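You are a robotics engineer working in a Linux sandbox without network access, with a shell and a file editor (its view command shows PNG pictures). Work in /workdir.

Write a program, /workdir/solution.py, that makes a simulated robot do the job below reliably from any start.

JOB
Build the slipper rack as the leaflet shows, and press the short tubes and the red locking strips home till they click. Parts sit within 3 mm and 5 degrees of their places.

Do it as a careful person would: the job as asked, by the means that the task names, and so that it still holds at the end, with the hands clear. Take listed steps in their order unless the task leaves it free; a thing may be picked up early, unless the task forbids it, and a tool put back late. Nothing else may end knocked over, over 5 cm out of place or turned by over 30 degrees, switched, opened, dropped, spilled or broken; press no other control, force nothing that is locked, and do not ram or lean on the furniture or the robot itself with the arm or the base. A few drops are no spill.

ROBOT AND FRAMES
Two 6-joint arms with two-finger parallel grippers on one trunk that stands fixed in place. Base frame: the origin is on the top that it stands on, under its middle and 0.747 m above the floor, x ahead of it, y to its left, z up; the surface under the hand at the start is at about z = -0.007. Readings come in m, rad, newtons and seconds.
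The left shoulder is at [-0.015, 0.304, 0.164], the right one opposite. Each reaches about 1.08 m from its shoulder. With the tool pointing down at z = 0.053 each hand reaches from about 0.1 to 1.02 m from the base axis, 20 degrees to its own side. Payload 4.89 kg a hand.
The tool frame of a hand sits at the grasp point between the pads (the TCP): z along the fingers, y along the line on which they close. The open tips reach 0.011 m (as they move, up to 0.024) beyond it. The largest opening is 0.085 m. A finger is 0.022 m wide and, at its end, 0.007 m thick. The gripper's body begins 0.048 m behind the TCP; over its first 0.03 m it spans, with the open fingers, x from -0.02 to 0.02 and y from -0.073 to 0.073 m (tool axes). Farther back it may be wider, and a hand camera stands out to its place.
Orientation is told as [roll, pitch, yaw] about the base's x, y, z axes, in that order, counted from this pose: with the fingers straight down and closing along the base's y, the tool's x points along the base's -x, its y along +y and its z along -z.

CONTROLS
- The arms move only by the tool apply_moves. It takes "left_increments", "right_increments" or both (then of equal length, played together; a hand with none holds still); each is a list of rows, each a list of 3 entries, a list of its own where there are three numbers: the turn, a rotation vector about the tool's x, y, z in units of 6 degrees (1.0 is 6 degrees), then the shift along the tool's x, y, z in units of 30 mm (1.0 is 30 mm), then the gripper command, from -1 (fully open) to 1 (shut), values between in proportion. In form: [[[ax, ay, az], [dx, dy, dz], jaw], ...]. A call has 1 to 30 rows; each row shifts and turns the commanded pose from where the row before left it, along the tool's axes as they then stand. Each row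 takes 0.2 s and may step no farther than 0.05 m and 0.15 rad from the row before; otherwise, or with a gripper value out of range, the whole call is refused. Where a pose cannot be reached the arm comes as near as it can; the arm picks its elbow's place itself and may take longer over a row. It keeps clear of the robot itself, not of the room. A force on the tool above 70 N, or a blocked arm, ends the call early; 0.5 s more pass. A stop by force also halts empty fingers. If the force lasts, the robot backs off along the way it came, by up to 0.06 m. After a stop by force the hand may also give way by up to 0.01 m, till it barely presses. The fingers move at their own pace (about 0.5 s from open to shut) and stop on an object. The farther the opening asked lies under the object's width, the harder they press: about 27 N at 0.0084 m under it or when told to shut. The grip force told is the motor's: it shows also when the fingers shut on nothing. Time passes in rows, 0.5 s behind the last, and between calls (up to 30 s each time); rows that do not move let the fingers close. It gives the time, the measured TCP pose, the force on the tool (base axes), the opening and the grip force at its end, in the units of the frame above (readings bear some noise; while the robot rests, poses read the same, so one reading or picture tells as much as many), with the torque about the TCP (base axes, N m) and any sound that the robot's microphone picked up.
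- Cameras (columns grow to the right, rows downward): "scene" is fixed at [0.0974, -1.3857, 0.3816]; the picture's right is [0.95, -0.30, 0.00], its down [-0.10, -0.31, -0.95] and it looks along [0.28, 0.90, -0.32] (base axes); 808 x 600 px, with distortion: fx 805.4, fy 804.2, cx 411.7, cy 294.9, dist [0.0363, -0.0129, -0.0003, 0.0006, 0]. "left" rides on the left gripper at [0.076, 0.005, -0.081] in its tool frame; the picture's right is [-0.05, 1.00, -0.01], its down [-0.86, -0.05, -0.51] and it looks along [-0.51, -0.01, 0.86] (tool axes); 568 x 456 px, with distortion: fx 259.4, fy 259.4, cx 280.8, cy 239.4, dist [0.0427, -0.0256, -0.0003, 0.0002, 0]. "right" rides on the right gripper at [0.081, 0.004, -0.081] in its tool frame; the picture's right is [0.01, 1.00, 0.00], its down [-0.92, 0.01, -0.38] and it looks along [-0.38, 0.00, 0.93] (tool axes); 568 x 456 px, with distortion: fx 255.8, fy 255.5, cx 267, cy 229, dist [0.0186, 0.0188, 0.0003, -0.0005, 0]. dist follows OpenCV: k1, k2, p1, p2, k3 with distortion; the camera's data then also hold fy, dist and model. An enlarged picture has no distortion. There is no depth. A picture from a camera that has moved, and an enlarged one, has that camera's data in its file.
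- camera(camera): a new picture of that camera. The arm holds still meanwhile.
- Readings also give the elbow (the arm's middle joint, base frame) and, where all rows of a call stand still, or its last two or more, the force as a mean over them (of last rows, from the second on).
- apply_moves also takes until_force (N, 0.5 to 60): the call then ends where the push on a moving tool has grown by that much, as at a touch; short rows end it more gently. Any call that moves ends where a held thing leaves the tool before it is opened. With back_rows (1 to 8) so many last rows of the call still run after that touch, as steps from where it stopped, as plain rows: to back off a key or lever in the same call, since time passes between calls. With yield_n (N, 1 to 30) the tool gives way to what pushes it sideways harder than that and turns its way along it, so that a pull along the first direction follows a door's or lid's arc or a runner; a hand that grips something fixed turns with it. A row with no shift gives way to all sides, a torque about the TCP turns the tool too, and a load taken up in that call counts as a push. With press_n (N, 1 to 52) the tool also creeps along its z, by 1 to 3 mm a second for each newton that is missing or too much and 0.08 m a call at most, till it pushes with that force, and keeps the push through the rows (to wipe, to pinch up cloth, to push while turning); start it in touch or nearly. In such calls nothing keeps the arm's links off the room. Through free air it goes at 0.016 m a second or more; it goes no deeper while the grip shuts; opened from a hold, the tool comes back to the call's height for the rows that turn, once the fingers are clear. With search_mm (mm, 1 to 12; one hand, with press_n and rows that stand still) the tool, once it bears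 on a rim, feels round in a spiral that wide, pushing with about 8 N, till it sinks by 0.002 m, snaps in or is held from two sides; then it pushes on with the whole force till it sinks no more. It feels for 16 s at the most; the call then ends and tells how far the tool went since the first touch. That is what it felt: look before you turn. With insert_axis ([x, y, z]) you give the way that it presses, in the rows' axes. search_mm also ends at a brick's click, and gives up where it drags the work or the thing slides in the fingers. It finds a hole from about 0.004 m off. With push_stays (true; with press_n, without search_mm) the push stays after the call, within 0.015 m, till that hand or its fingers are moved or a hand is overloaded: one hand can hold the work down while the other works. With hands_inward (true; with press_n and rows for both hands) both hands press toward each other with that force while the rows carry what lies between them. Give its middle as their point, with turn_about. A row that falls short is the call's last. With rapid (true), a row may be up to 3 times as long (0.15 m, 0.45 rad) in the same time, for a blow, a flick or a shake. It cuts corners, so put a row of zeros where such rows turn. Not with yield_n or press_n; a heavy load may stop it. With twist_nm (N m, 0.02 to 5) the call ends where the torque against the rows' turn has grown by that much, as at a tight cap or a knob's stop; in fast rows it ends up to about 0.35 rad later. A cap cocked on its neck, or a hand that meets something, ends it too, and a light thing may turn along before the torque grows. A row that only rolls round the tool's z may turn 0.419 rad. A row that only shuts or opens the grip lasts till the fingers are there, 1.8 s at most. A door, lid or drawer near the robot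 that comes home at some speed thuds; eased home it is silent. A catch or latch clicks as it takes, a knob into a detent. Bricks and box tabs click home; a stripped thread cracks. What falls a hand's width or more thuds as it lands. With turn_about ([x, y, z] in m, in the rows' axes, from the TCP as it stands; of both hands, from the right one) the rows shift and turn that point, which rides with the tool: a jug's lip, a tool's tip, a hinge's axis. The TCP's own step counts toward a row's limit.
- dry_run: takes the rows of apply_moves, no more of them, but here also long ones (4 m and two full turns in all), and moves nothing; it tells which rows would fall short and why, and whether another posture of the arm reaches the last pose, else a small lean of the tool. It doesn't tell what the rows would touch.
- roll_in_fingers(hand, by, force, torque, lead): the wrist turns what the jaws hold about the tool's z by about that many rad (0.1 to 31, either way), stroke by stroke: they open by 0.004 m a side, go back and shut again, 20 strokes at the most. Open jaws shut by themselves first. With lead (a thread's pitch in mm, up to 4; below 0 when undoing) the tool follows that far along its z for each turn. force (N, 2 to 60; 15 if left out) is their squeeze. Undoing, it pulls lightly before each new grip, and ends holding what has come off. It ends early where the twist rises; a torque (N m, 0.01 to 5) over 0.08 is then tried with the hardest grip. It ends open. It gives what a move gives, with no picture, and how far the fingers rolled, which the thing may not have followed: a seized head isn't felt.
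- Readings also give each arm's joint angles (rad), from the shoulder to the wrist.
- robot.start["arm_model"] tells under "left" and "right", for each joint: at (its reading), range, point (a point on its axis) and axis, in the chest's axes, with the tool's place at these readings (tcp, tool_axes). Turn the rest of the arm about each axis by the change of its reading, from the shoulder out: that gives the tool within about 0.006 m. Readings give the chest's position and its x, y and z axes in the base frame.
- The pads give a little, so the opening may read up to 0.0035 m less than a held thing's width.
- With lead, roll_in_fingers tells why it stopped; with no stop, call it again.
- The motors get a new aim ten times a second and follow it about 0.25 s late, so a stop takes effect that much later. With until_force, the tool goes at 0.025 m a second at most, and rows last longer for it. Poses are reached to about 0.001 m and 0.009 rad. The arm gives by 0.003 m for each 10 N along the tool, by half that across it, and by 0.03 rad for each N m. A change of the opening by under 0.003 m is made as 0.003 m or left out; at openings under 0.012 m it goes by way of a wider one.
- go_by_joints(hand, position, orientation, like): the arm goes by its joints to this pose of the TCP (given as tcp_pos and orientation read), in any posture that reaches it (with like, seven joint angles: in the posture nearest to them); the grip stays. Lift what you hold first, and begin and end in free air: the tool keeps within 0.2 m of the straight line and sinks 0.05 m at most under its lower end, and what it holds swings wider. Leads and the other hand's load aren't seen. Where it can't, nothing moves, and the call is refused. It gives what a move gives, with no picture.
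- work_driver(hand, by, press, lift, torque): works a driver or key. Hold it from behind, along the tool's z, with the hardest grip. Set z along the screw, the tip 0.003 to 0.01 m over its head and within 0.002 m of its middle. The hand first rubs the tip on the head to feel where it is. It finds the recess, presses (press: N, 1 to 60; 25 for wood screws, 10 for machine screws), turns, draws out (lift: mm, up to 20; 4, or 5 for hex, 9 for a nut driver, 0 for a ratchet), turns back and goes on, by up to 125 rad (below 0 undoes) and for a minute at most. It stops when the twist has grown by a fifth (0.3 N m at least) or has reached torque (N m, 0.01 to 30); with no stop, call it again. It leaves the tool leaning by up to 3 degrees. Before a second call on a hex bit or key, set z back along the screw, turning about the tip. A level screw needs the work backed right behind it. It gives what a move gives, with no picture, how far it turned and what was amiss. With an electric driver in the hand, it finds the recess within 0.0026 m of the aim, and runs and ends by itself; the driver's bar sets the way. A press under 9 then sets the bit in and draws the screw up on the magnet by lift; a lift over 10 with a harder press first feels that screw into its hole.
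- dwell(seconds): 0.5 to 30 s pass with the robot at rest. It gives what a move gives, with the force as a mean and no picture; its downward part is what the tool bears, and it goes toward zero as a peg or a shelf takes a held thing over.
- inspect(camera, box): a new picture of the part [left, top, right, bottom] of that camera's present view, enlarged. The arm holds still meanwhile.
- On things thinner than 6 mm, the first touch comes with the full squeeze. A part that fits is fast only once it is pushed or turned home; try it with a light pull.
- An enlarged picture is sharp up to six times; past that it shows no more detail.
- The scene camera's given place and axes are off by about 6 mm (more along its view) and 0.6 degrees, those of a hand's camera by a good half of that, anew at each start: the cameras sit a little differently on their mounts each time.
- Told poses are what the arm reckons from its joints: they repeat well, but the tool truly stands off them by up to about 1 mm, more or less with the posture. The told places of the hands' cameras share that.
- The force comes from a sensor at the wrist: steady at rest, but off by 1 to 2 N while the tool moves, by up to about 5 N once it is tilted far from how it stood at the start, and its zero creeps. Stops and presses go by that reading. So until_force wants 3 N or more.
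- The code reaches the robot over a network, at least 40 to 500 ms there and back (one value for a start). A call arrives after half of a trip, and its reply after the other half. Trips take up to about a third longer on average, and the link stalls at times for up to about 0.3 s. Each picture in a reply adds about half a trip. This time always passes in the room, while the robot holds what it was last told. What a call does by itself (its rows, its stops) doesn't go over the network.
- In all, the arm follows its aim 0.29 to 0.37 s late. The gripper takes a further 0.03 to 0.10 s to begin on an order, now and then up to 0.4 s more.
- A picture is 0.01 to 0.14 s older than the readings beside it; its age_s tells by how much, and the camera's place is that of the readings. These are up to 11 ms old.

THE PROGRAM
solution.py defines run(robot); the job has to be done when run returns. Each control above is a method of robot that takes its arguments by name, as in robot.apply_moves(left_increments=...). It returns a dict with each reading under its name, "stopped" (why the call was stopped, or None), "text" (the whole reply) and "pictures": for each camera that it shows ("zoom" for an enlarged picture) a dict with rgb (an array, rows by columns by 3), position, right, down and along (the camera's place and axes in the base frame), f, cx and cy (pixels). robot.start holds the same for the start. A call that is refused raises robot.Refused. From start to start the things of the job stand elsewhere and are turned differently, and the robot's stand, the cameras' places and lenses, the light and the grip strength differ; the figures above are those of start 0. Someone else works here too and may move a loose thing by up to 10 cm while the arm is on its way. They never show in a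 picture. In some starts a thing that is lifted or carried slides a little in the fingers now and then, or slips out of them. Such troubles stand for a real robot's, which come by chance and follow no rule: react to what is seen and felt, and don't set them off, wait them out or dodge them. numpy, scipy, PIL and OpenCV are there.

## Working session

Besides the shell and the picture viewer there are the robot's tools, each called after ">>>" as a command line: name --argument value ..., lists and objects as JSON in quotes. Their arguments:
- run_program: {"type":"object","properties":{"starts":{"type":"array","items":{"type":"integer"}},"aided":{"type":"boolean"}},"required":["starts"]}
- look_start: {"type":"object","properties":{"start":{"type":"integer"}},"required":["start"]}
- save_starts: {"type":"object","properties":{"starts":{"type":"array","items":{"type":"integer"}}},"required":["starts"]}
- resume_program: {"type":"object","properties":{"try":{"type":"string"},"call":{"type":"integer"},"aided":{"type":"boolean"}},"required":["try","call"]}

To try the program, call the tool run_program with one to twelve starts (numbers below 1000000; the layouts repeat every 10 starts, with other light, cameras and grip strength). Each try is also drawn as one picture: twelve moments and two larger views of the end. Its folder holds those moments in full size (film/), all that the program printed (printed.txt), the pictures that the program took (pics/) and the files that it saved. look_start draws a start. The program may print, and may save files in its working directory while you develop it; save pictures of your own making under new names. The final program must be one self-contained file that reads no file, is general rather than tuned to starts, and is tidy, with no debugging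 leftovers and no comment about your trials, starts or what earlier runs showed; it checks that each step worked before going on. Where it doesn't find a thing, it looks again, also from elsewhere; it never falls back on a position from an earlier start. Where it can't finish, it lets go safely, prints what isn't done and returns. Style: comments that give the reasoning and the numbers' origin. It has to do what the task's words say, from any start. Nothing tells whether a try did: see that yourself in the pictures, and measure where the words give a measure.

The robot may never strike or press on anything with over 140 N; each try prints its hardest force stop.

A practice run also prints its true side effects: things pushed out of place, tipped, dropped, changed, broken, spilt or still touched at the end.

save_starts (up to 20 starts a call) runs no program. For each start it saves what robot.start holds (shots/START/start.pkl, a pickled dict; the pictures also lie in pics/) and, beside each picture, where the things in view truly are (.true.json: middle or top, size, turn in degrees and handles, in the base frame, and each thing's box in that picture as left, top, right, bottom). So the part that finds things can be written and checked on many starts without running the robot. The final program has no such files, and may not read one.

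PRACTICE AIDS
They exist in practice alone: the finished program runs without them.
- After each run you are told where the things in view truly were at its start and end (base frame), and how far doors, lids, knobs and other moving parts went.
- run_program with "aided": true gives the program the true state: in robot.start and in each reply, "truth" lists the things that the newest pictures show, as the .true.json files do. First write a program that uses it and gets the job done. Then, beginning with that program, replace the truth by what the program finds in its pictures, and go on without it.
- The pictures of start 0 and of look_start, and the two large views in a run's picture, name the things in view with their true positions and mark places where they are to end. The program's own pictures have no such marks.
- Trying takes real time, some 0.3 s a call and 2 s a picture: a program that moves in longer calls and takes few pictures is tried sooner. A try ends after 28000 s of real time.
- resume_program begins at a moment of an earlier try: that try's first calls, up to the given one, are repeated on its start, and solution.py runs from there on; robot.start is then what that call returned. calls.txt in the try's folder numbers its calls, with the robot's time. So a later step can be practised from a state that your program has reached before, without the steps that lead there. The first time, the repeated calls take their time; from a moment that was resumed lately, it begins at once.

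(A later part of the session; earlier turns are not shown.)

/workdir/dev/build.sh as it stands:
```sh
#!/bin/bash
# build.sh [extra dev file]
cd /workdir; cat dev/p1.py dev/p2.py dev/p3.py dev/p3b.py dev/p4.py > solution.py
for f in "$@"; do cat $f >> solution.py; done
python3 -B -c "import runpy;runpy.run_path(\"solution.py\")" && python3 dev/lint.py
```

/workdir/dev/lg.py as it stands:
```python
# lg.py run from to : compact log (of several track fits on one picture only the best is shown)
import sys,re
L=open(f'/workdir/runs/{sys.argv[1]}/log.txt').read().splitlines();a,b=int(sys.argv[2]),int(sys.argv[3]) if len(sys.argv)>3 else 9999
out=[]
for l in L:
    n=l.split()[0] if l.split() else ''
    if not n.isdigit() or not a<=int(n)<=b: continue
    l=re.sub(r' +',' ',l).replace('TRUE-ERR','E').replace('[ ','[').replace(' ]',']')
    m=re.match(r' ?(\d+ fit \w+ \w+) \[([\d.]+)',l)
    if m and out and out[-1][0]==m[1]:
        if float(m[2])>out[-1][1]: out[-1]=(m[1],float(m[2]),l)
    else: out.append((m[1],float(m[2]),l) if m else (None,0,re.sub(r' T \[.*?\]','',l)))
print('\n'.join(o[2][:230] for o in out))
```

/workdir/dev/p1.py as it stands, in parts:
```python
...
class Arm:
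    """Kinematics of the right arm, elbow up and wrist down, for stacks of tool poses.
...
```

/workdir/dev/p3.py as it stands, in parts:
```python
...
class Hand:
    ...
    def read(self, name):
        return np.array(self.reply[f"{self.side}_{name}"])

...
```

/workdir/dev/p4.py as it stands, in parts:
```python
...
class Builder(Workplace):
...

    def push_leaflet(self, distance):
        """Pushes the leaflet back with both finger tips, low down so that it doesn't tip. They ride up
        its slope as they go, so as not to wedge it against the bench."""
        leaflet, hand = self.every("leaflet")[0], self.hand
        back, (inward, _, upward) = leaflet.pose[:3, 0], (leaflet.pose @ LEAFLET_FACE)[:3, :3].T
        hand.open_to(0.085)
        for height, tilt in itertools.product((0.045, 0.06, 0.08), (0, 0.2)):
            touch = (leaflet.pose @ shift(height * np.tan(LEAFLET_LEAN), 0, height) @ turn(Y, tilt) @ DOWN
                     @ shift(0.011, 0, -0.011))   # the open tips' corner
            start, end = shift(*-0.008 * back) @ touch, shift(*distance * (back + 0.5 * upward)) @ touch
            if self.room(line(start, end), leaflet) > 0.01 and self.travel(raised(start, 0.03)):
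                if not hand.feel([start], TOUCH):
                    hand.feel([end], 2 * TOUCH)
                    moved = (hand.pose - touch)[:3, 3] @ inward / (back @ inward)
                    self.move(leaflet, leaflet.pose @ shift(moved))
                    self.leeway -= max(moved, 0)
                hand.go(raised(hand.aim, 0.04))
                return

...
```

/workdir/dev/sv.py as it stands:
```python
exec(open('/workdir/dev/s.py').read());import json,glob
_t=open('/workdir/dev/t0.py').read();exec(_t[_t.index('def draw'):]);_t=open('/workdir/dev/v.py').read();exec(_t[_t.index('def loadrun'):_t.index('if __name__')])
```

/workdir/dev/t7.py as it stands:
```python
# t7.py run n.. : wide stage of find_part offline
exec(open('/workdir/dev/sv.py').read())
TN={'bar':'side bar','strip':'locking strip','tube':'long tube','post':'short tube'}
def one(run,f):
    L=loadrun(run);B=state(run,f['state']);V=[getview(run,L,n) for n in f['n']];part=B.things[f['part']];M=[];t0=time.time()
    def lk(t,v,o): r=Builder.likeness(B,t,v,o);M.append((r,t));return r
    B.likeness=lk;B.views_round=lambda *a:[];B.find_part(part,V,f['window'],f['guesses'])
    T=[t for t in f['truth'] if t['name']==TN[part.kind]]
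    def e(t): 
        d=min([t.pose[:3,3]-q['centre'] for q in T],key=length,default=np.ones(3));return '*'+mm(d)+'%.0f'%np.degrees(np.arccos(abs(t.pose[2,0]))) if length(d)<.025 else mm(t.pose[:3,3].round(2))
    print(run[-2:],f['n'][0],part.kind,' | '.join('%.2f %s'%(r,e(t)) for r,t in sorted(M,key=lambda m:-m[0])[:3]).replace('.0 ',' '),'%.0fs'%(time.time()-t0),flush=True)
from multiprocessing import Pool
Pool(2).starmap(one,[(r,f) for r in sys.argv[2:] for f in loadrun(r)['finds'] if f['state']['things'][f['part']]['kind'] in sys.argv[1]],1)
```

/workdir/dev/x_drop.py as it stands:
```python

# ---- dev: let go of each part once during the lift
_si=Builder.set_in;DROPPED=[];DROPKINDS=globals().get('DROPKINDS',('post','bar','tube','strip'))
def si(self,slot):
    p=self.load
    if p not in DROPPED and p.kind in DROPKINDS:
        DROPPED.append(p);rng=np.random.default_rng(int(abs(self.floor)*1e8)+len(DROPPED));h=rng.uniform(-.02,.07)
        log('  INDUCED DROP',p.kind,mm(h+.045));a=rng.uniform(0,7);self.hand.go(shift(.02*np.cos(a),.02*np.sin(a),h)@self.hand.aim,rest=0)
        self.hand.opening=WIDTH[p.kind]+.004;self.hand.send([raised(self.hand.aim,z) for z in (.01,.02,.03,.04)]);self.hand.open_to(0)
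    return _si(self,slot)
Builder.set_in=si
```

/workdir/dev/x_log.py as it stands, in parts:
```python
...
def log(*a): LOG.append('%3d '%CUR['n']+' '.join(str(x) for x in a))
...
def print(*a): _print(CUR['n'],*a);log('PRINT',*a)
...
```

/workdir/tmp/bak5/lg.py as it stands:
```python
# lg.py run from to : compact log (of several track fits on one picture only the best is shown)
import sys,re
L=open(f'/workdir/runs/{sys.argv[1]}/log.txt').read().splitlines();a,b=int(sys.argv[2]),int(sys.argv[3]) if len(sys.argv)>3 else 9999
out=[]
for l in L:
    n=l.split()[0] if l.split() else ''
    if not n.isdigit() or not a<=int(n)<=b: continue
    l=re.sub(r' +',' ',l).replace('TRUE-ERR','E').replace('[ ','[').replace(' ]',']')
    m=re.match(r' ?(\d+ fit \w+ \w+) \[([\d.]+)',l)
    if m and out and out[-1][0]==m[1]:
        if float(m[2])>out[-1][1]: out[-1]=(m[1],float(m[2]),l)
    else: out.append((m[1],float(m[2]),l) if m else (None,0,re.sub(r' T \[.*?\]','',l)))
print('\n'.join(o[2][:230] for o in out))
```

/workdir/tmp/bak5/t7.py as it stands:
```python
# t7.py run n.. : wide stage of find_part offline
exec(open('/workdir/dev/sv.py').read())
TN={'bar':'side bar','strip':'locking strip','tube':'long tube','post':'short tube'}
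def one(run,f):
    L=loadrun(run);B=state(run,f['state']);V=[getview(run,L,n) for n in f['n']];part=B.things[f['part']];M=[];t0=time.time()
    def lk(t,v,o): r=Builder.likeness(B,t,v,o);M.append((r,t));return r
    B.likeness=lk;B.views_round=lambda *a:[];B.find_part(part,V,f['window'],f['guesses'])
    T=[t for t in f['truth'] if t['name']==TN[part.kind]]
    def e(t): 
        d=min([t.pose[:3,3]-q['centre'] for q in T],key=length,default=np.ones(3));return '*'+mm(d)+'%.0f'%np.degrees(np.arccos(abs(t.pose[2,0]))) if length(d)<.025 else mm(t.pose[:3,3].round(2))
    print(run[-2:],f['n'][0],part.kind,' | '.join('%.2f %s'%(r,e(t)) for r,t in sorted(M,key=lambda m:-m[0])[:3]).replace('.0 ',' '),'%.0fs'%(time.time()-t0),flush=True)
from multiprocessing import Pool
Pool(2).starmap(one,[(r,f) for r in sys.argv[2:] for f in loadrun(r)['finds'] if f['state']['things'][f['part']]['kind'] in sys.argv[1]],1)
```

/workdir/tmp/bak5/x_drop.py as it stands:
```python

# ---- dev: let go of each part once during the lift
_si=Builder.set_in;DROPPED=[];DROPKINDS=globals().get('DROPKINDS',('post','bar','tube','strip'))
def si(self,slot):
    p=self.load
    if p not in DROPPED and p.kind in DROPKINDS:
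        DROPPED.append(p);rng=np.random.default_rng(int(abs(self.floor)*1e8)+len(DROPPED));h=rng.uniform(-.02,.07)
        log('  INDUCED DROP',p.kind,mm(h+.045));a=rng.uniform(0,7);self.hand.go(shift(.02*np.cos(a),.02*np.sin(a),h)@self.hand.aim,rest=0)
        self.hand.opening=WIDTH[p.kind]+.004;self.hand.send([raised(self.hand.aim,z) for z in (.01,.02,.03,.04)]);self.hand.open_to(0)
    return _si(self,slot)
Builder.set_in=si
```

```bash
cd /workdir; export OMP_NUM_THREADS=1; python3 dev/t7.py post,tube 021_start41 020_start38 020_start42 | cut -c1-170; dev/build.sh dev/x_log.py
```

```text
41 64 post 1.31 *[0.4 -0.2 0.2]84 | 0.93 [90 -510 -0.0] | 0.79 [210 -520 70.0] 2s
41 112 post 0.82 [150 -430 0.0] | 0.59 [510 -180 80.0] | 0.44 [-20 -390 30.0] 2s
41 136 post 0.72 [-10 -660 -10.0] | 0.63 [-0 -830 -10.0] | 0.63 [30 -750 40.0] 2s
41 160 post 1.25 *[0.3 -0.1 0.1]85 | 0.86 [480 -310 30.0] | 0.84 [450 -310 30.0] 2s
41 208 post 1.23 *[0.6 -0.2 1.1]84 | 0.68 [240 -480 40.0] | 0.67 [300 -490 20.0] 2s
41 232 post 1.33 *[0.4 0.1 0.5]84 | 0.88 [30 -510 -0.0] | 0.77 [210 -520 70.0] 2s
41 293 post 0.63 [60 -1140 60.0] | 0.46 [90 -1010 60.0] | 0.39 [240 -870 -10.0] 2s
41 280 post 0.69 [290 -60 0.0] | 0.54 [530 -170 70.0] | 0.37 [240 -20 0.0] 2s
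38 65 post 1.46 *[-0.1 0.2 0.1]0 | 0.99 [90 -510 0.0] | 0.71 [180 -700 40.0] 2s
38 122 post 1.07 *[3.9 9.9 -0.6]1 | 0.85 [30 -510 0.0] | 0.71 [170 -700 40.0] 2s
38 170 post 0.80 [290 -420 50.0] | 0.61 [290 -500 30.0] | 0.60 [440 -530 80.0] 2s
38 214 post 0.61 [150 -780 40.0] | 0.52 [80 -770 40.0] | 0.43 [260 -760 20.0] 2s
38 262 post 1.43 *[0.2 0.1 1.3]9 | 0.82 [150 -440 0.0] | 0.72 [330 -460 30.0] 2s
38 310 post 1.24 *[-0 -0 0.7]9 | 0.94 [490 -740 50.0] | 0.85 [370 -540 30.0] 2s
38 358 post 1.00 *[-0 -0 0.3]9 | 0.88 [30 -510 0.0] | 0.84 [-40 -440 0.0] 2s
38 406 post 0.75 [300 70 10.0] | 0.58 [0 -10 20.0] | 0.56 [350 -200 0.0] 2s
38 441 post 1.40 *[-0.3 1 0.7]0 | 0.77 [90 -510 0.0] | 0.75 [180 -700 50.0] 2s
38 496 post 1.46 *[-0.4 0.9 0.1]0 | 0.82 [150 -440 0.0] | 0.82 [180 -700 40.0] 2s
42 62 post 1.32 *[-0.5 0.7 0.7]1 | 0.89 [30 -510 0.0] | 0.60 [290 -480 30.0] 2s
42 117 post 1.34 *[0 0.6 0.4]0 | 0.85 [50 -510 0.0] | 0.85 [360 -480 30.0] 2s
42 168 post 1.28 *[0 1.5 0.4]0 | 0.89 [90 -510 -0.0] | 0.85 [320 -480 30.0] 2s
42 221 post 1.43 *[-0.3 0.4 0.1]0 | 0.83 [360 -480 30.0] | 0.61 [260 -550 80.0] 2s
42 407 tube 1.52 *[-0.1 -0.3 -0.9]90 | 1.51 *[-0.1 -0.3 -1.0]90 | 0.66 [430 -440 160.0] 2s
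42 463 tube 1.49 *[-0.2 -0.6 -0.9]90 | 0.74 [370 -420 30.0] | 0.71 [530 -300 10.0] 2s
42 522 tube 1.52 *[-0.5 -1 -1.2]89 | 1.51 *[-0.5 -1 -1.4]89 | 0.80 [460 -100 30.0] 2s
42 576 tube 1.55 *[-0.4 -0.6 -0.6]90 | 1.55 *[-0.4 -0.6 -0.7]90 | 0.70 [560 -220 20.0] 2s
42 624 tube 1.47 *[-0.2 -2 -0.8]89 | 0.55 [300 -40 20.0] | 0.43 [310 160 10.0] 2s
42 671 tube 1.57 *[-0.5 -0.8 -1.4]90 | 1.56 *[-0.5 -0.8 -1.4]90 | 1.56 *[-1.1 -0.8 -1.1]90 2s
42 725 tube 1.56 *[-0.3 -0.6 -1.6]90 | 1.53 *[-0.9 -1.4 -0.8]90 | 1.53 *[-0.9 -1.4 -0.6]90 2s
42 787 tube 1.50 *[-0.4 -0.8 -1.1]90 | 0.72 [560 -170 20.0] | 0.58 [290 -70 20.0] 2s
42 850 tube 1.53 *[-1 -0.9 -1.6]90 | 0.70 [570 -170 10.0] | 0.65 [300 -70 20.0] 2s
NO ATTR {'TOP', 'CELL', 'append'}
lines 1497 long [150, 507, 666, 1120, 1346]
```

>>> run_program --starts '[44,52,58,57]' --aided true

```text
start 44: the program ran to its end; ended at 522 s after 271 calls; force stops 0; side effects: none; picture: runs/022_start44/film.png
truly, at the start (base frame, m): slipper rack base middle [0.293, -0.43, 0.01], turned -85.0 degrees; side bar middle [0.244, -0.705, 0.011], turned -88.0 degrees; side bar middle [0.247, -0.75, 0.011], turned -90.0 degrees; long tube middle [0.386, -0.051, 0.008], turned 178.0 degrees; long tube middle [0.385, -0.092, 0.008], turned 178.0 degrees; long tube middle [0.384, -0.134, 0.008], turned 178.0 degrees; long tube middle [0.383, -0.173, 0.008], turned 178.0 degrees; long tube middle [0.382, -0.213, 0.008], turned 178.0 degrees; short tube middle [0.219, -0.649, 0.064], turned 130.0 degrees; short tube middle [0.264, -0.646, 0.064], turned 6.0 degrees; short tube middle [0.308, -0.644, 0.064], turned -36.0 degrees; short tube middle [0.352, -0.642, 0.064], turned -161.0 degrees; locking strip middle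 [0.287, -0.812, -0.003], turned -92.0 degrees; locking strip middle [0.285, -0.946, -0.003], turned -114.0 degrees; shine brush middle [0.33, 0.039, 0.014], turned 21.0 degrees; tube rest middle [0.384, -0.133, 0.0], turned -92.0 degrees
truly, at the end (base frame, m): slipper rack base middle [0.366, -0.416, 0.01], turned -94.0 degrees; side bar middle [0.375, -0.282, 0.142], turned -94.0 degrees; side bar middle [0.356, -0.549, 0.142], turned 86.0 degrees; long tube middle [0.3, -0.411, 0.149], turned 86.0 degrees; long tube middle [0.333, -0.413, 0.149], turned 86.0 degrees; long tube middle [0.366, -0.415, 0.149], turned 86.0 degrees; long tube middle [0.399, -0.418, 0.149], turned -94.0 degrees; long tube middle [0.431, -0.421, 0.149], turned 86.0 degrees; short tube middle [0.467, -0.289, 0.073], turned -34.0 degrees; short tube middle [0.447, -0.555, 0.073], turned -106.0 degrees; short tube middle [0.284, -0.276, 0.073], turned 159.0 degrees; short tube middle [0.264, -0.542, 0.073], turned -168.0 degrees; locking strip middle [0.375, -0.282, 0.162], turned -94.0 degrees; locking strip middle [0.356, -0.549, 0.162], turned 86.0 degrees; kitchen roll middle [0.565, 0.12, 0.106], turned 177.0 degrees; tube rest middle [0.384, -0.134, 0.0], turned -91.0 degrees
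truly, parts that move: brown mailer left lid wing turns from 90 (shut) to 0 (open) degrees: 0 at the start, 0 to 0 on the way, 0 at the end
271 The rack is built.
271 calls 271 real 422s

start 52: the program ran to its end; ended at 657 s after 330 calls; force stops 0; side effects: none; picture: runs/022_start52/film.png
truly, at the start (base frame, m): slipper rack base middle [0.267, -0.418, 0.013], turned -91.0 degrees; side bar middle [0.163, -0.712, 0.013], turned -88.0 degrees; side bar middle [0.208, -0.758, 0.013], turned -88.0 degrees; long tube middle [0.449, -0.08, 0.011], turned 158.0 degrees; long tube middle [0.433, -0.119, 0.011], turned 158.0 degrees; long tube middle [0.417, -0.158, 0.011], turned 158.0 degrees; long tube middle [0.401, -0.197, 0.011], turned 158.0 degrees; long tube middle [0.385, -0.235, 0.011], turned 158.0 degrees; short tube middle [0.179, -0.633, 0.068], turned -136.0 degrees; short tube middle [0.225, -0.634, 0.068], turned 174.0 degrees; short tube middle [0.271, -0.636, 0.068], turned -141.0 degrees; short tube middle [0.317, -0.637, 0.068], turned 144.0 degrees; locking strip middle [0.13, -0.831, -0.001], turned -112.0 degrees; locking strip middle [0.226, -0.921, -0.001], turned -112.0 degrees; washing-up liquid middle [0.394, -0.872, 0.106], turned -123.0 degrees; kitchen roll middle [0.573, -0.957, 0.108], turned -170.0 degrees
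truly, at the end (base frame, m): slipper rack base middle [0.363, -0.441, 0.013], turned -98.0 degrees; side bar middle [0.382, -0.304, 0.15], turned -98.0 degrees; side bar middle [0.343, -0.578, 0.15], turned 82.0 degrees; long tube middle [0.295, -0.432, 0.157], turned -98.0 degrees; long tube middle [0.329, -0.436, 0.157], turned -98.0 degrees; long tube middle [0.363, -0.44, 0.157], turned 82.0 degrees; long tube middle [0.396, -0.445, 0.157], turned -98.0 degrees; long tube middle [0.43, -0.45, 0.157], turned -98.0 degrees; short tube middle [0.476, -0.317, 0.078], turned 59.0 degrees; short tube middle [0.438, -0.591, 0.078], turned 55.0 degrees; short tube middle [0.288, -0.29, 0.078], turned 54.0 degrees; short tube middle [0.249, -0.564, 0.078], turned -21.0 degrees; locking strip middle [0.343, -0.578, 0.17], turned -98.0 degrees; locking strip middle [0.382, -0.304, 0.17], turned 82.0 degrees; tube rest middle [0.417, -0.158, 0.002], turned -112.0 degrees; leaflet middle [0.661, 0.421, 0.126], turned -96.0 degrees
truly, parts that move: brown mailer left inner wall turns from 90 (shut) to 0 (open) degrees: 0 at the start, 0 to 0 on the way, 0 at the end; brown mailer left lid wing turns from 90 (shut) to 0 (open) degrees: 0 at the start, 0 to 0 on the way, 0 at the end
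330 The rack is built.
330 calls 330 real 541s

start 58: the program ran to its end; ended at 606 s after 322 calls; force stops 0; side effects: none; picture: runs/022_start58/film.png
truly, at the start (base frame, m): slipper rack base middle [0.257, -0.381, 0.016], turned -95.0 degrees; side bar middle [0.199, -0.659, 0.016], turned -92.0 degrees; side bar middle [0.217, -0.714, 0.016], turned -95.0 degrees; long tube middle [0.382, -0.001, 0.014], turned 177.0 degrees; long tube middle [0.38, -0.043, 0.014], turned 177.0 degrees; long tube middle [0.378, -0.087, 0.014], turned 177.0 degrees; long tube middle [0.376, -0.131, 0.014], turned 177.0 degrees; long tube middle [0.374, -0.174, 0.014], turned 177.0 degrees; short tube middle [0.135, -0.588, 0.073], turned 70.0 degrees; short tube middle [0.182, -0.59, 0.073], turned -53.0 degrees; short tube middle [0.23, -0.593, 0.073], turned 42.0 degrees; short tube middle [0.278, -0.596, 0.073], turned -115.0 degrees; locking strip middle [0.12, -0.757, 0.001], turned -95.0 degrees; locking strip middle [0.192, -0.851, 0.001], turned -68.0 degrees; leaflet middle [0.528, -0.541, 0.128], turned -95.0 degrees; tube rest middle [0.378, -0.088, 0.005], turned -93.0 degrees
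truly, at the end (base frame, m): slipper rack base middle [0.376, -0.388, 0.016], turned -98.0 degrees; side bar middle [0.396, -0.246, 0.158], turned -98.0 degrees; side bar middle [0.356, -0.53, 0.158], turned 82.0 degrees; long tube middle [0.307, -0.378, 0.165], turned -98.0 degrees; long tube middle [0.342, -0.383, 0.165], turned -98.0 degrees; long tube middle [0.377, -0.388, 0.165], turned -98.0 degrees; long tube middle [0.411, -0.393, 0.165], turned 82.0 degrees; long tube middle [0.446, -0.397, 0.165], turned 82.0 degrees; short tube middle [0.494, -0.26, 0.083], turned 178.0 degrees; short tube middle [0.454, -0.544, 0.083], turned 121.0 degrees; short tube middle [0.298, -0.232, 0.083], turned -75.0 degrees; short tube middle [0.258, -0.516, 0.083], turned 83.0 degrees; locking strip middle [0.396, -0.246, 0.179], turned -98.0 degrees; locking strip middle [0.356, -0.53, 0.179], turned -98.0 degrees; tube rest middle [0.378, -0.089, 0.005], turned -92.0 degrees; leaflet middle [0.612, 0.487, 0.128], turned -94.0 degrees
truly, parts that move: brown mailer left back ear turns from 90 (shut) to 0 (open) degrees: 0 at the start, 0 to 0 on the way, 0 at the end; brown mailer left lid wing turns from 90 (shut) to 0 (open) degrees: 0 at the start, 0 to 0 on the way, 0 at the end; brown mailer left inner wall turns from 90 (shut) to 0 (open) degrees: 0 at the start, 0 to 0 on the way, 0 at the end
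322 The rack is built.
322 calls 322 real 508s

start 57: the program ran to its end; ended at 556 s after 294 calls; force stops 0; side effects: none; picture: runs/022_start57/film.png
truly, at the start (base frame, m): slipper rack base middle [0.318, -0.366, 0.014], turned -76.0 degrees; side bar middle [0.363, -0.641, 0.014], turned -90.0 degrees; side bar middle [0.389, -0.689, 0.014], turned -88.0 degrees; long tube middle [0.245, 0.02, 0.012], turned -179.0 degrees; long tube middle [0.245, -0.019, 0.012], turned -179.0 degrees; long tube middle [0.246, -0.059, 0.012], turned -179.0 degrees; long tube middle [0.247, -0.097, 0.012], turned -179.0 degrees; long tube middle [0.248, -0.136, 0.012], turned -179.0 degrees; short tube middle [0.281, -0.587, 0.065], turned -9.0 degrees; short tube middle [0.324, -0.585, 0.065], turned 167.0 degrees; short tube middle [0.366, -0.583, 0.065], turned -26.0 degrees; short tube middle [0.409, -0.582, 0.065], turned 24.0 degrees; locking strip middle [0.314, -0.747, 0.001], turned -91.0 degrees; locking strip middle [0.35, -0.866, 0.001], turned -125.0 degrees; shine brush middle [0.318, 0.099, 0.018], turned 9.0 degrees; brown mailer left inner wall middle [0.235, -0.976, -0.003], turned to 0.0 degrees (shut 90.0, open 0.0)
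truly, at the end (base frame, m): slipper rack base middle [0.354, -0.346, 0.014], turned -76.0 degrees; side bar middle [0.324, -0.222, 0.14], turned -76.0 degrees; side bar middle [0.385, -0.471, 0.14], turned 104.0 degrees; long tube middle [0.293, -0.361, 0.147], turned 104.0 degrees; long tube middle [0.324, -0.354, 0.147], turned 104.0 degrees; long tube middle [0.354, -0.347, 0.147], turned 104.0 degrees; long tube middle [0.385, -0.339, 0.147], turned -76.0 degrees; long tube middle [0.416, -0.331, 0.147], turned -76.0 degrees; short tube middle [0.409, -0.201, 0.073], turned -155.0 degrees; short tube middle [0.471, -0.449, 0.073], turned 21.0 degrees; short tube middle [0.3, -0.492, 0.073], turned -122.0 degrees; locking strip middle [0.324, -0.222, 0.159], turned -76.0 degrees; locking strip middle [0.385, -0.471, 0.159], turned -76.0 degrees; peg middle [0.364, 0.272, 0.008], turned -86.0 degrees; tube rest middle [0.246, -0.06, 0.003], turned -89.0 degrees; peg rest middle [0.368, 0.248, 0.001], turned -86.0 degrees
truly, parts that move: brown mailer left inner wall turns from 90 (shut) to 0 (open) degrees: 0 at the start, 0 to 0 on the way, 0 at the end; brown mailer left wall top turns from 90 (shut) to 0 (open) degrees: 0 at the start, 0 to 0 on the way, 0 at the end; brown mailer left back ear turns from 90 (shut) to 0 (open) degrees: 0 at the start, 0 to 0 on the way, 0 at the end
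294 The rack is built.
294 calls 294 real 465s
```

```bash
cd /workdir
cat > dev/sum.py <<'EOF'
# sum.py runs.. : short digest of logs
import sys,re,collections
for r in sys.argv[1:]:
    L=open(f'/workdir/runs/{r}/log.txt').read().splitlines();out=[];cur=None
    for l in L:
        if '> build_in' in l or '> make_room' in l:
            cur=dict(n=l.split()[0],k=(l.split()+['room'])[3],g=0,o=[],p=0,s=0,F=0,x=[]);out.append(cur)
        if not cur: continue
        if ' gauge ' in l: cur['g']+=1
        if ' over ' in l: cur['o'].append(l.split('[')[1][:-1])
        if '> press_on' in l: cur['p']+=1
        if 'push_leaflet' in l: cur['x'].append('push')
        if 'heard' in l: cur['x'].append(re.search(r"heard[^']*",l).group(0)[6:].replace('a ','').strip()[:12])
        if 'FAILED' in l or 'PRINT' in l and 'Try' in l or 'leant' in l: cur['x'].append(l.strip()[:70])
        m=re.search(r' F \[([^\]]*)\]',l)
        if m: cur['F']=max(cur['F'],sum(float(v)**2 for v in m.group(1).split())**.5)
    print(r,' | '.join('%s %s g%d%s o%s F%.0f %s'%(c['n'],c['k'],c['g'],' p%d'%c['p'] if c['p'] else '',','.join(dict.fromkeys(c['o'])),c['F'],';'.join(c['x'])) for c in out))
EOF
python3 dev/sum.py 022_start{44,52,58,57}; grep -h stock runs/022_start{44,52,58,57}/log.txt | sed 's/.*k \([01]\)/\1/' | awk 'NR%2==0'
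```

```text
022_start44 30 room g0 o F4 push | 47 post g1 o F2 snap | 64 post g1 o F2 snap | 82 post g1 o F2 snap | 99 post g1 o1.2 F23 snap | 117 bar g1 o-0.6 F2  | 133 bar g1 o-0.4 F4  | 149 tube g1 o0.5 F2  | 168 tube g1 o0.3 F2  | 186 tube g1 o0.3 F2  | 204 tube g1 o-0.0 F1  | 222 tube g1 o-0.4 F2  | 240 strip g1 o F2 snap | 255 strip g1 o F2 snap
022_start52 30 room g0 o F6 push | 47 post g2 o1.2 F22 60   FAILED track base;snap | 82 room g0 o F2  | 94 post g1 o1.4 F21 snap | 113 post g1 o1.7 F25 snap | 132 post g1 o1.1 F34 snap | 153 bar g1 o-0.4 F2  | 170 bar g1 o-0.7 F1  | 187 tube g1 o0.2 F1  | 205 tube g1 o0.2 F1  | 223 tube g1 o0.1 F2  | 240 tube g1 o-0.2 F2  | 258 tube g1 o-0.1 F1  | 276 strip g1 p1 o-0.5 F44 snap | 301 strip g1 p1 o0.2 F53 snap
022_start58 30 room g0 o F2 push | 47 post g1 o1.5 F40 snap | 71 post g1 o1.5 F32 snap | 92 post g1 o1.8 F35 snap | 113 post g1 o1.5 F33 snap | 133 bar g1 o-0.1 F3  | 150 bar g2 o-0.2 F1  | 170 tube g1 o-0.6 F2  | 189 tube g1 o-0.1 F2  | 207 tube g1 o-0.2 F2  | 224 tube g1 o-0.6 F1  | 242 tube g1 o-0.6 F1  | 260 strip g1 p1 o0.5 F44 snap | 286 strip g3 p1 o3.8,0.7 F44 snap
022_start57 30 room g0 o F1  | 42 post g1 o0.9 F23 snap | 61 post g1 o1.4 F22 snap | 81 post g1 o2.0 F25 snap | 101 post g1 o1.7 F22 snap | 121 bar g1 o-0.1 F1  | 138 bar g1 o0.1 F3  | 155 tube g1 o0.1 F1  | 173 tube g1 o0.1 F2  | 192 tube g1 o0.3 F2  | 209 tube g1 o-0.0 F1  | 227 tube g1 o0.2 F1  | 245 strip g1 p1 o-1.3 F20 snap | 269 strip g1 p1 o-0.6 F22 snap
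0.9672 [-9.6] zeros [0.4 -0.9 -1.8 -8.9] mount [-0.5 -0.5 -2.7 -1.0 2.8 3.0]
1.0025 [-7.3] zeros [0.2 0.2 0.1 0.2] mount [-6.2 -2.8 -0.4 4.6 0.6 -3.0]
1.0398 [-5.6] zeros [1.1 1.5 1.4 -0.3] mount [2.3 -2.1 -6.1 5.4 2.5 -4.2]
0.9279 [-5.4] zeros [-0.2 0.5 -0.3 -0.6] mount [-3.6 -1.9 -0.4 0.5 2.2 -5.7]
```

View /workdir/runs/022_start52/film.png

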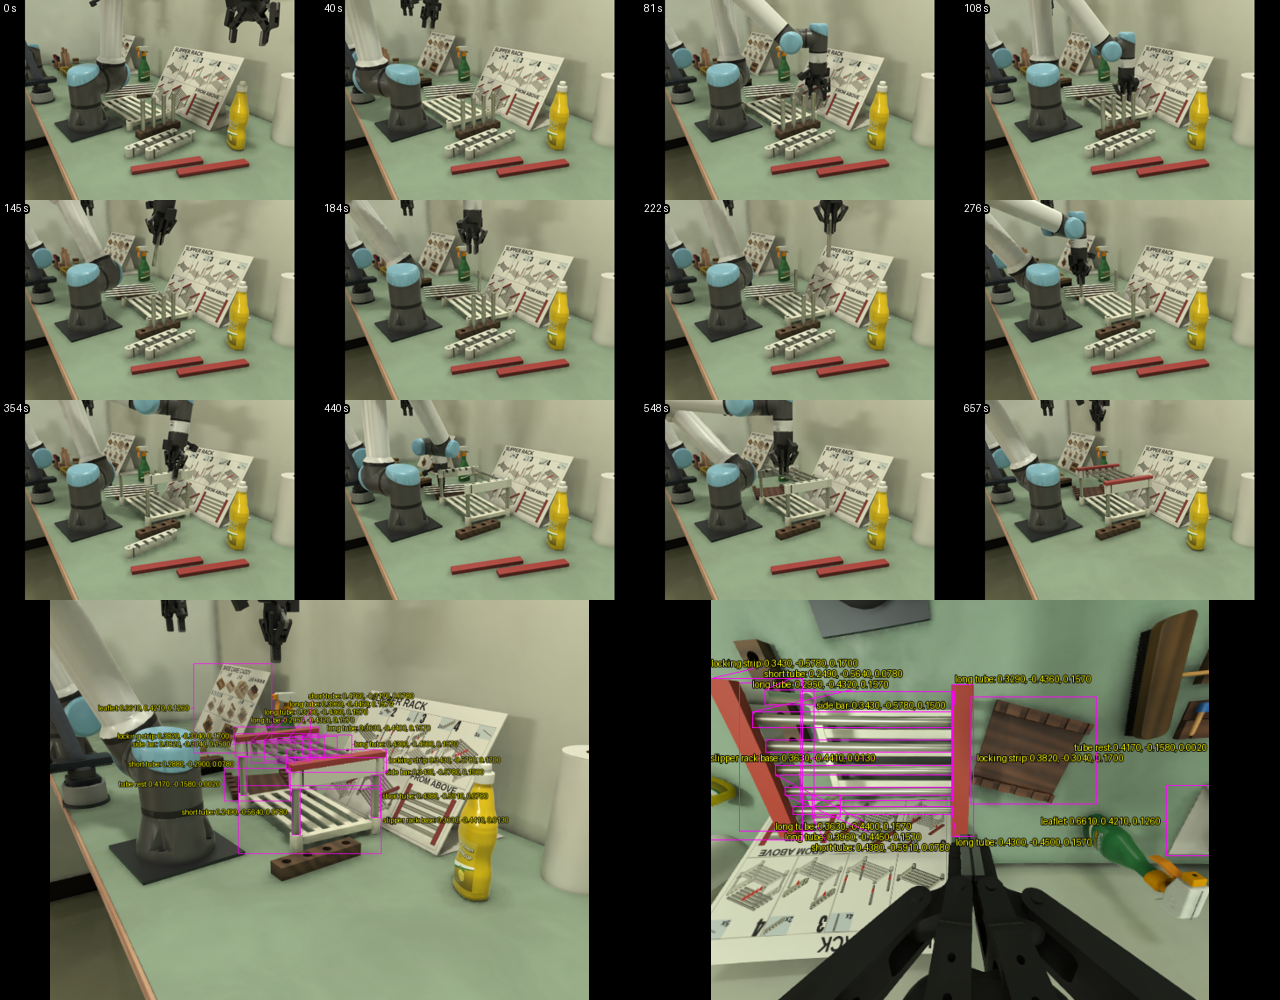

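```bash
cd /workdir; python3 dev/lg.py 022_start52 52 76 | cut -c1-150; sed -i 's/>900/>1400/' dev/x_log.py; dev/build.sh dev/x_log.py dev/x_drop.py
```

```text
 52 fit track holder [0.94] [1.1 0.2 -0.0 0.0 0.0 6.1] E [1.4 0.0 -0.2] 
 53 mv [180.1 -633.8 112.1] F [0. -0.4 1.4] w [25.6] 
 55 > set_in [95.2 138.3 84.2]
 60 gauge post True [1.] [0.3 0.0 1.0 0.0 1.1 -1.5] E [0.6 -0.3 -0.4]
 60 fit track base [0.47] [-1.1 -3.3 0.1 0.3 0.0 1.3] E [3.3 20.3 -0.1] 
 60 FAILED track base 
 72 fit track base [0.96 0.98 0.97] [-0.0 -0.0 0.0 2.1 0.6 -0.1] E [-0.0 -0.1 -0.2] 
 72 locate base None [-0.2 -27.9 0.0 2.1 0.6 -0.7] E [-0.0 -0.1 -0.2]
 76 gauge post True [0.96] [0.0 0.1 0.1 0.0 0.5 0.0] E [0.0 -0.6 0.3]
 76 fit track base [0.94] [-0.4 -0.0 0.4 1.4 0.6 -0.9] E [-0.4 -0.1 0.2] 
NO ATTR {'CELL', 'append', 'TOP'}
lines 1497 long [150, 507, 666, 1120, 1346]
```

>>> run_program --starts '[41,43]' --aided true

```text
start 41: the program ran to its end; ended at 352 s after 286 calls; force stops 0; side effects: none; picture: runs/023_start41/film.png
truly, at the start (base frame, m): slipper rack base middle [0.367, -0.314, 0.012], turned -96.0 degrees; side bar middle [0.242, -0.589, 0.012], turned -89.0 degrees; side bar middle [0.356, -0.631, 0.012], turned -74.0 degrees; long tube middle [0.323, 0.059, 0.01], turned -168.0 degrees; long tube middle [0.331, 0.018, 0.01], turned -168.0 degrees; long tube middle [0.34, -0.023, 0.01], turned -168.0 degrees; long tube middle [0.349, -0.064, 0.01], turned -168.0 degrees; long tube middle [0.358, -0.105, 0.01], turned -168.0 degrees; short tube middle [0.214, -0.515, 0.067], turned -25.0 degrees; short tube middle [0.26, -0.513, 0.067], turned -106.0 degrees; short tube middle [0.306, -0.511, 0.067], turned 148.0 degrees;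 short tube middle [0.352, -0.509, 0.067], turned 58.0 degrees; locking strip middle [0.38, -0.689, -0.002], turned -83.0 degrees; locking strip middle [0.316, -0.784, -0.002], turned -69.0 degrees; brown mailer left wall top middle [0.217, -0.926, -0.007], turned to 0.0 degrees (shut 90.0, open 0.0); brown mailer left inner wall middle [0.224, -0.892, -0.007], turned to 0.0 degrees (shut 90.0, open 0.0)
truly, at the end (base frame, m): slipper rack base middle [0.407, -0.309, 0.012], turned -91.0 degrees; side bar middle [0.243, -0.59, 0.012], turned -89.0 degrees; side bar middle [0.358, -0.632, 0.012], turned -73.0 degrees; long tube middle [0.323, 0.059, 0.01], turned -168.0 degrees; long tube middle [0.331, 0.018, 0.01], turned -168.0 degrees; long tube middle [0.34, -0.023, 0.01], turned -168.0 degrees; long tube middle [0.349, -0.064, 0.01], turned -168.0 degrees; long tube middle [0.358, -0.105, 0.01], turned -168.0 degrees; short tube middle [0.241, -0.628, 0.021], turned 36.0 degrees; short tube middle [0.26, -0.513, 0.067], turned -106.0 degrees; short tube middle [0.306, -0.511, 0.067], turned 148.0 degrees; short tube middle [0.352, -0.509, 0.067], turned 58.0 degrees; locking strip middle [0.38, -0.689, -0.002], turned -83.0 degrees; locking strip middle [0.316, -0.784, -0.002], turned -69.0 degrees; brown mailer left back ear middle [0.304, -0.985, -0.007], turned to 0.0 degrees (shut 90.0, open 0.0); brown mailer left lid wing middle [0.398, -1.018, -0.007], turned to 0.0 degrees (shut 90.0, open 0.0)
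truly, parts that move: brown mailer left wall top turns from 90 (shut) to 0 (open) degrees: 0 at the start, 0 to 0 on the way, 0 at the end; brown mailer left inner wall turns from 90 (shut) to 0 (open) degrees: 0 at the start, 0 to 0 on the way, 0 at the end; brown mailer left back ear turns from 90 (shut) to 0 (open) degrees: 0 at the start, 0 to 0 on the way, 0 at the end; brown mailer back wall turns from 90 (shut) to 0 (open) degrees: -0 at the start, -0 to -0 on the way, -0 at the end; brown mailer lid turns from 90 (shut) to 0 (open) degrees: -0 at the start, -0 to -0 on the way, -0 at the end; brown mailer left lid wing turns from 90 (shut) to 0 (open) degrees: 0 at the start, 0 to 0 on the way, 0 at the end
60 Trying again: a part slipped out of the fingers.
285 Giving up: a post was not found.
286 Not built in: post, post, post, post, bar, bar, tube, tube, tube, tube, tube, strip, strip.
286 calls 286 real 308s

start 43: the program ran to its end; ended at 420 s after 315 calls; force stops 0; side effects: none; picture: runs/023_start43/film.png
truly, at the start (base frame, m): slipper rack base middle [0.306, -0.391, 0.009], turned -88.0 degrees; side bar middle [0.226, -0.663, 0.009], turned -87.0 degrees; side bar middle [0.185, -0.715, 0.009], turned -92.0 degrees; long tube middle [0.339, -0.037, 0.007], turned 170.0 degrees; long tube middle [0.332, -0.076, 0.007], turned 170.0 degrees; long tube middle [0.325, -0.117, 0.007], turned 170.0 degrees; long tube middle [0.318, -0.155, 0.007], turned 170.0 degrees; long tube middle [0.311, -0.195, 0.007], turned 170.0 degrees; short tube middle [0.18, -0.585, 0.062], turned 115.0 degrees; short tube middle [0.224, -0.586, 0.062], turned -63.0 degrees; short tube middle [0.269, -0.586, 0.062], turned -133.0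 degrees; short tube middle [0.313, -0.587, 0.062], turned -160.0 degrees; locking strip middle [0.196, -0.764, -0.004], turned -95.0 degrees; locking strip middle [0.139, -0.813, -0.004], turned -108.0 degrees; kitchen roll middle [0.415, -0.916, 0.105], turned -129.0 degrees; brown mailer tuck flap middle [0.328, -1.027, -0.008], turned to -0.0 degrees (shut 90.0, open 0.0)
truly, at the end (base frame, m): slipper rack base middle [0.363, -0.391, 0.009], turned -90.0 degrees; side bar middle [0.226, -0.663, 0.009], turned -87.0 degrees; side bar middle [0.185, -0.715, 0.009], turned -92.0 degrees; long tube middle [0.339, -0.037, 0.007], turned 170.0 degrees; long tube middle [0.332, -0.076, 0.007], turned 170.0 degrees; long tube middle [0.325, -0.117, 0.007], turned 170.0 degrees; long tube middle [0.318, -0.155, 0.007], turned 170.0 degrees; long tube middle [0.311, -0.195, 0.007], turned 170.0 degrees; short tube middle [0.178, -0.669, 0.03], turned 8.0 degrees; short tube middle [0.195, -0.682, 0.03], turned 8.0 degrees; short tube middle [0.269, -0.586, 0.062], turned -133.0 degrees; short tube middle [0.313, -0.587, 0.062], turned -160.0 degrees; locking strip middle [0.196, -0.764, -0.004], turned -95.0 degrees; locking strip middle [0.139, -0.813, -0.004], turned -108.0 degrees; kitchen roll middle [0.415, -0.916, 0.105], turned -129.0 degrees; brown mailer tuck flap middle [0.328, -1.027, -0.008], turned to -0.0 degrees (shut 90.0, open 0.0)
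truly, parts that move: brown mailer tuck flap turns from 90 (shut) to 0 (open) degrees: -0 at the start, -0 to -0 on the way, -0 at the end; brown mailer left lid wing turns from 90 (shut) to 0 (open) degrees: 0 at the start, 0 to 0 on the way, 0 at the end
59 Trying again: a part slipped out of the fingers.
83 Trying again: no grasp of a post is within reach.
83 Trying again: no grasp of a post is within reach.
94 Trying again: a part slipped out of the fingers.
314 Giving up: a post was not found.
315 Not built in: post, post, post, post, bar, bar, tube, tube, tube, tube, tube, strip, strip.
315 calls 315 real 358s
```

```bash
cd /workdir; python3 dev/lg.py 023_start41 56 140 | grep -v "fit track\|FAILED trav" | cut -c1-190;echo; python3 dev/lg.py 023_start43 56 135 | grep -v "fit track\|FAILED trav"| cut -c1-190
```

```text
 57 INDUCED DROP post [44.1]
 60 PRINT Trying again: a part slipped out of the fingers.
 72 truly [('[229.0 -501.0 88.0]', 0)]
 96 find post False 0.89 [216.6 -512.8 62.9] | 0.88 [89.9 -507.9 -0.4] | 0.58 [97.6 -456.0 43.0] | 0.52 [287.6 -538.3 65.0]
 96 close 76 0.00 [0.57 0.27 0.53] [216.3 -513.0 61.4] E [-12.7 -12.0 -26.6]
 96 close 88 0.91 [0.57 0.59 0.71] [87.4 -508.6 0.8] E [-141.6 -7.6 -87.2]
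108 truly [('[229.0 -501.0 88.0]', 0)]
108 find post False 0.64 [155.1 -403.6 8.8] | 0.62 [218.5 -521.6 66.2] | 0.44 [151.4 -352.7 40.5] | 0.42 [-45.9 -416.8 7.7]
120 truly [('[229.0 -501.0 88.0]', 0)]
132 find post False 0.71 [-9.4 -673.6 -4.7] | 0.64 [-3.4 -776.5 -5.1] | 0.63 [288.3 -818.1 0.7] | 0.59 [273.5 -777.3 0.1]
132 close 124 0.86 [0.41 0.57 0.83] [-9.9 -666.1 -4.6] E [-238.9 -165.1 -92.6]

 56 INDUCED DROP post [106.5]
 59 PRINT Trying again: a part slipped out of the fingers.
 71 truly [('[182.0 -669.0 30.0]', 90)]
 83 find post True 1.31 [180.9 -669.5 30.2] | 0.97 [27.1 -509.1 1.0] | 0.82 [103.7 -508.9 2.6] | 0.74 [91.7 -488.1 21.1]
 83 close 75 1.26 [0.81 0.78 0.91] [181.7 -669.3 31.6] E [-0.3 -0.3 1.6] tilt 90
 83 locate post None [-29.3 58.0 61.1 1962.7 472.7 1947.0] E [-0.3 -0.3 1.6] tilt 90
 83 > build_in post [91.5 132.9 80.9]
 83 PRINT Trying again: no grasp of a post is within reach.
 83 > build_in post [91.5 132.9 80.9]
 83 PRINT Trying again: no grasp of a post is within reach.
 83 > build_in post [91.5 132.9 80.9]
 85 hold [41.4 0.0 0.0] stance [[-1.4, 0.19, 0.18, -0.0, 1.57, -1.4], [0.07, 0.41, 0.19, -0.0, 1.57, 2.82]]
 89 mv [225.2 -585.9 101.5] F [0.5 0.2 0.3] w [26.0] 
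 91 INDUCED DROP post [55.1]
 94 PRINT Trying again: a part slipped out of the fingers.
106 FAILED track post 
106 truly [('[178.0 -669.0 30.0]', 90)]
```

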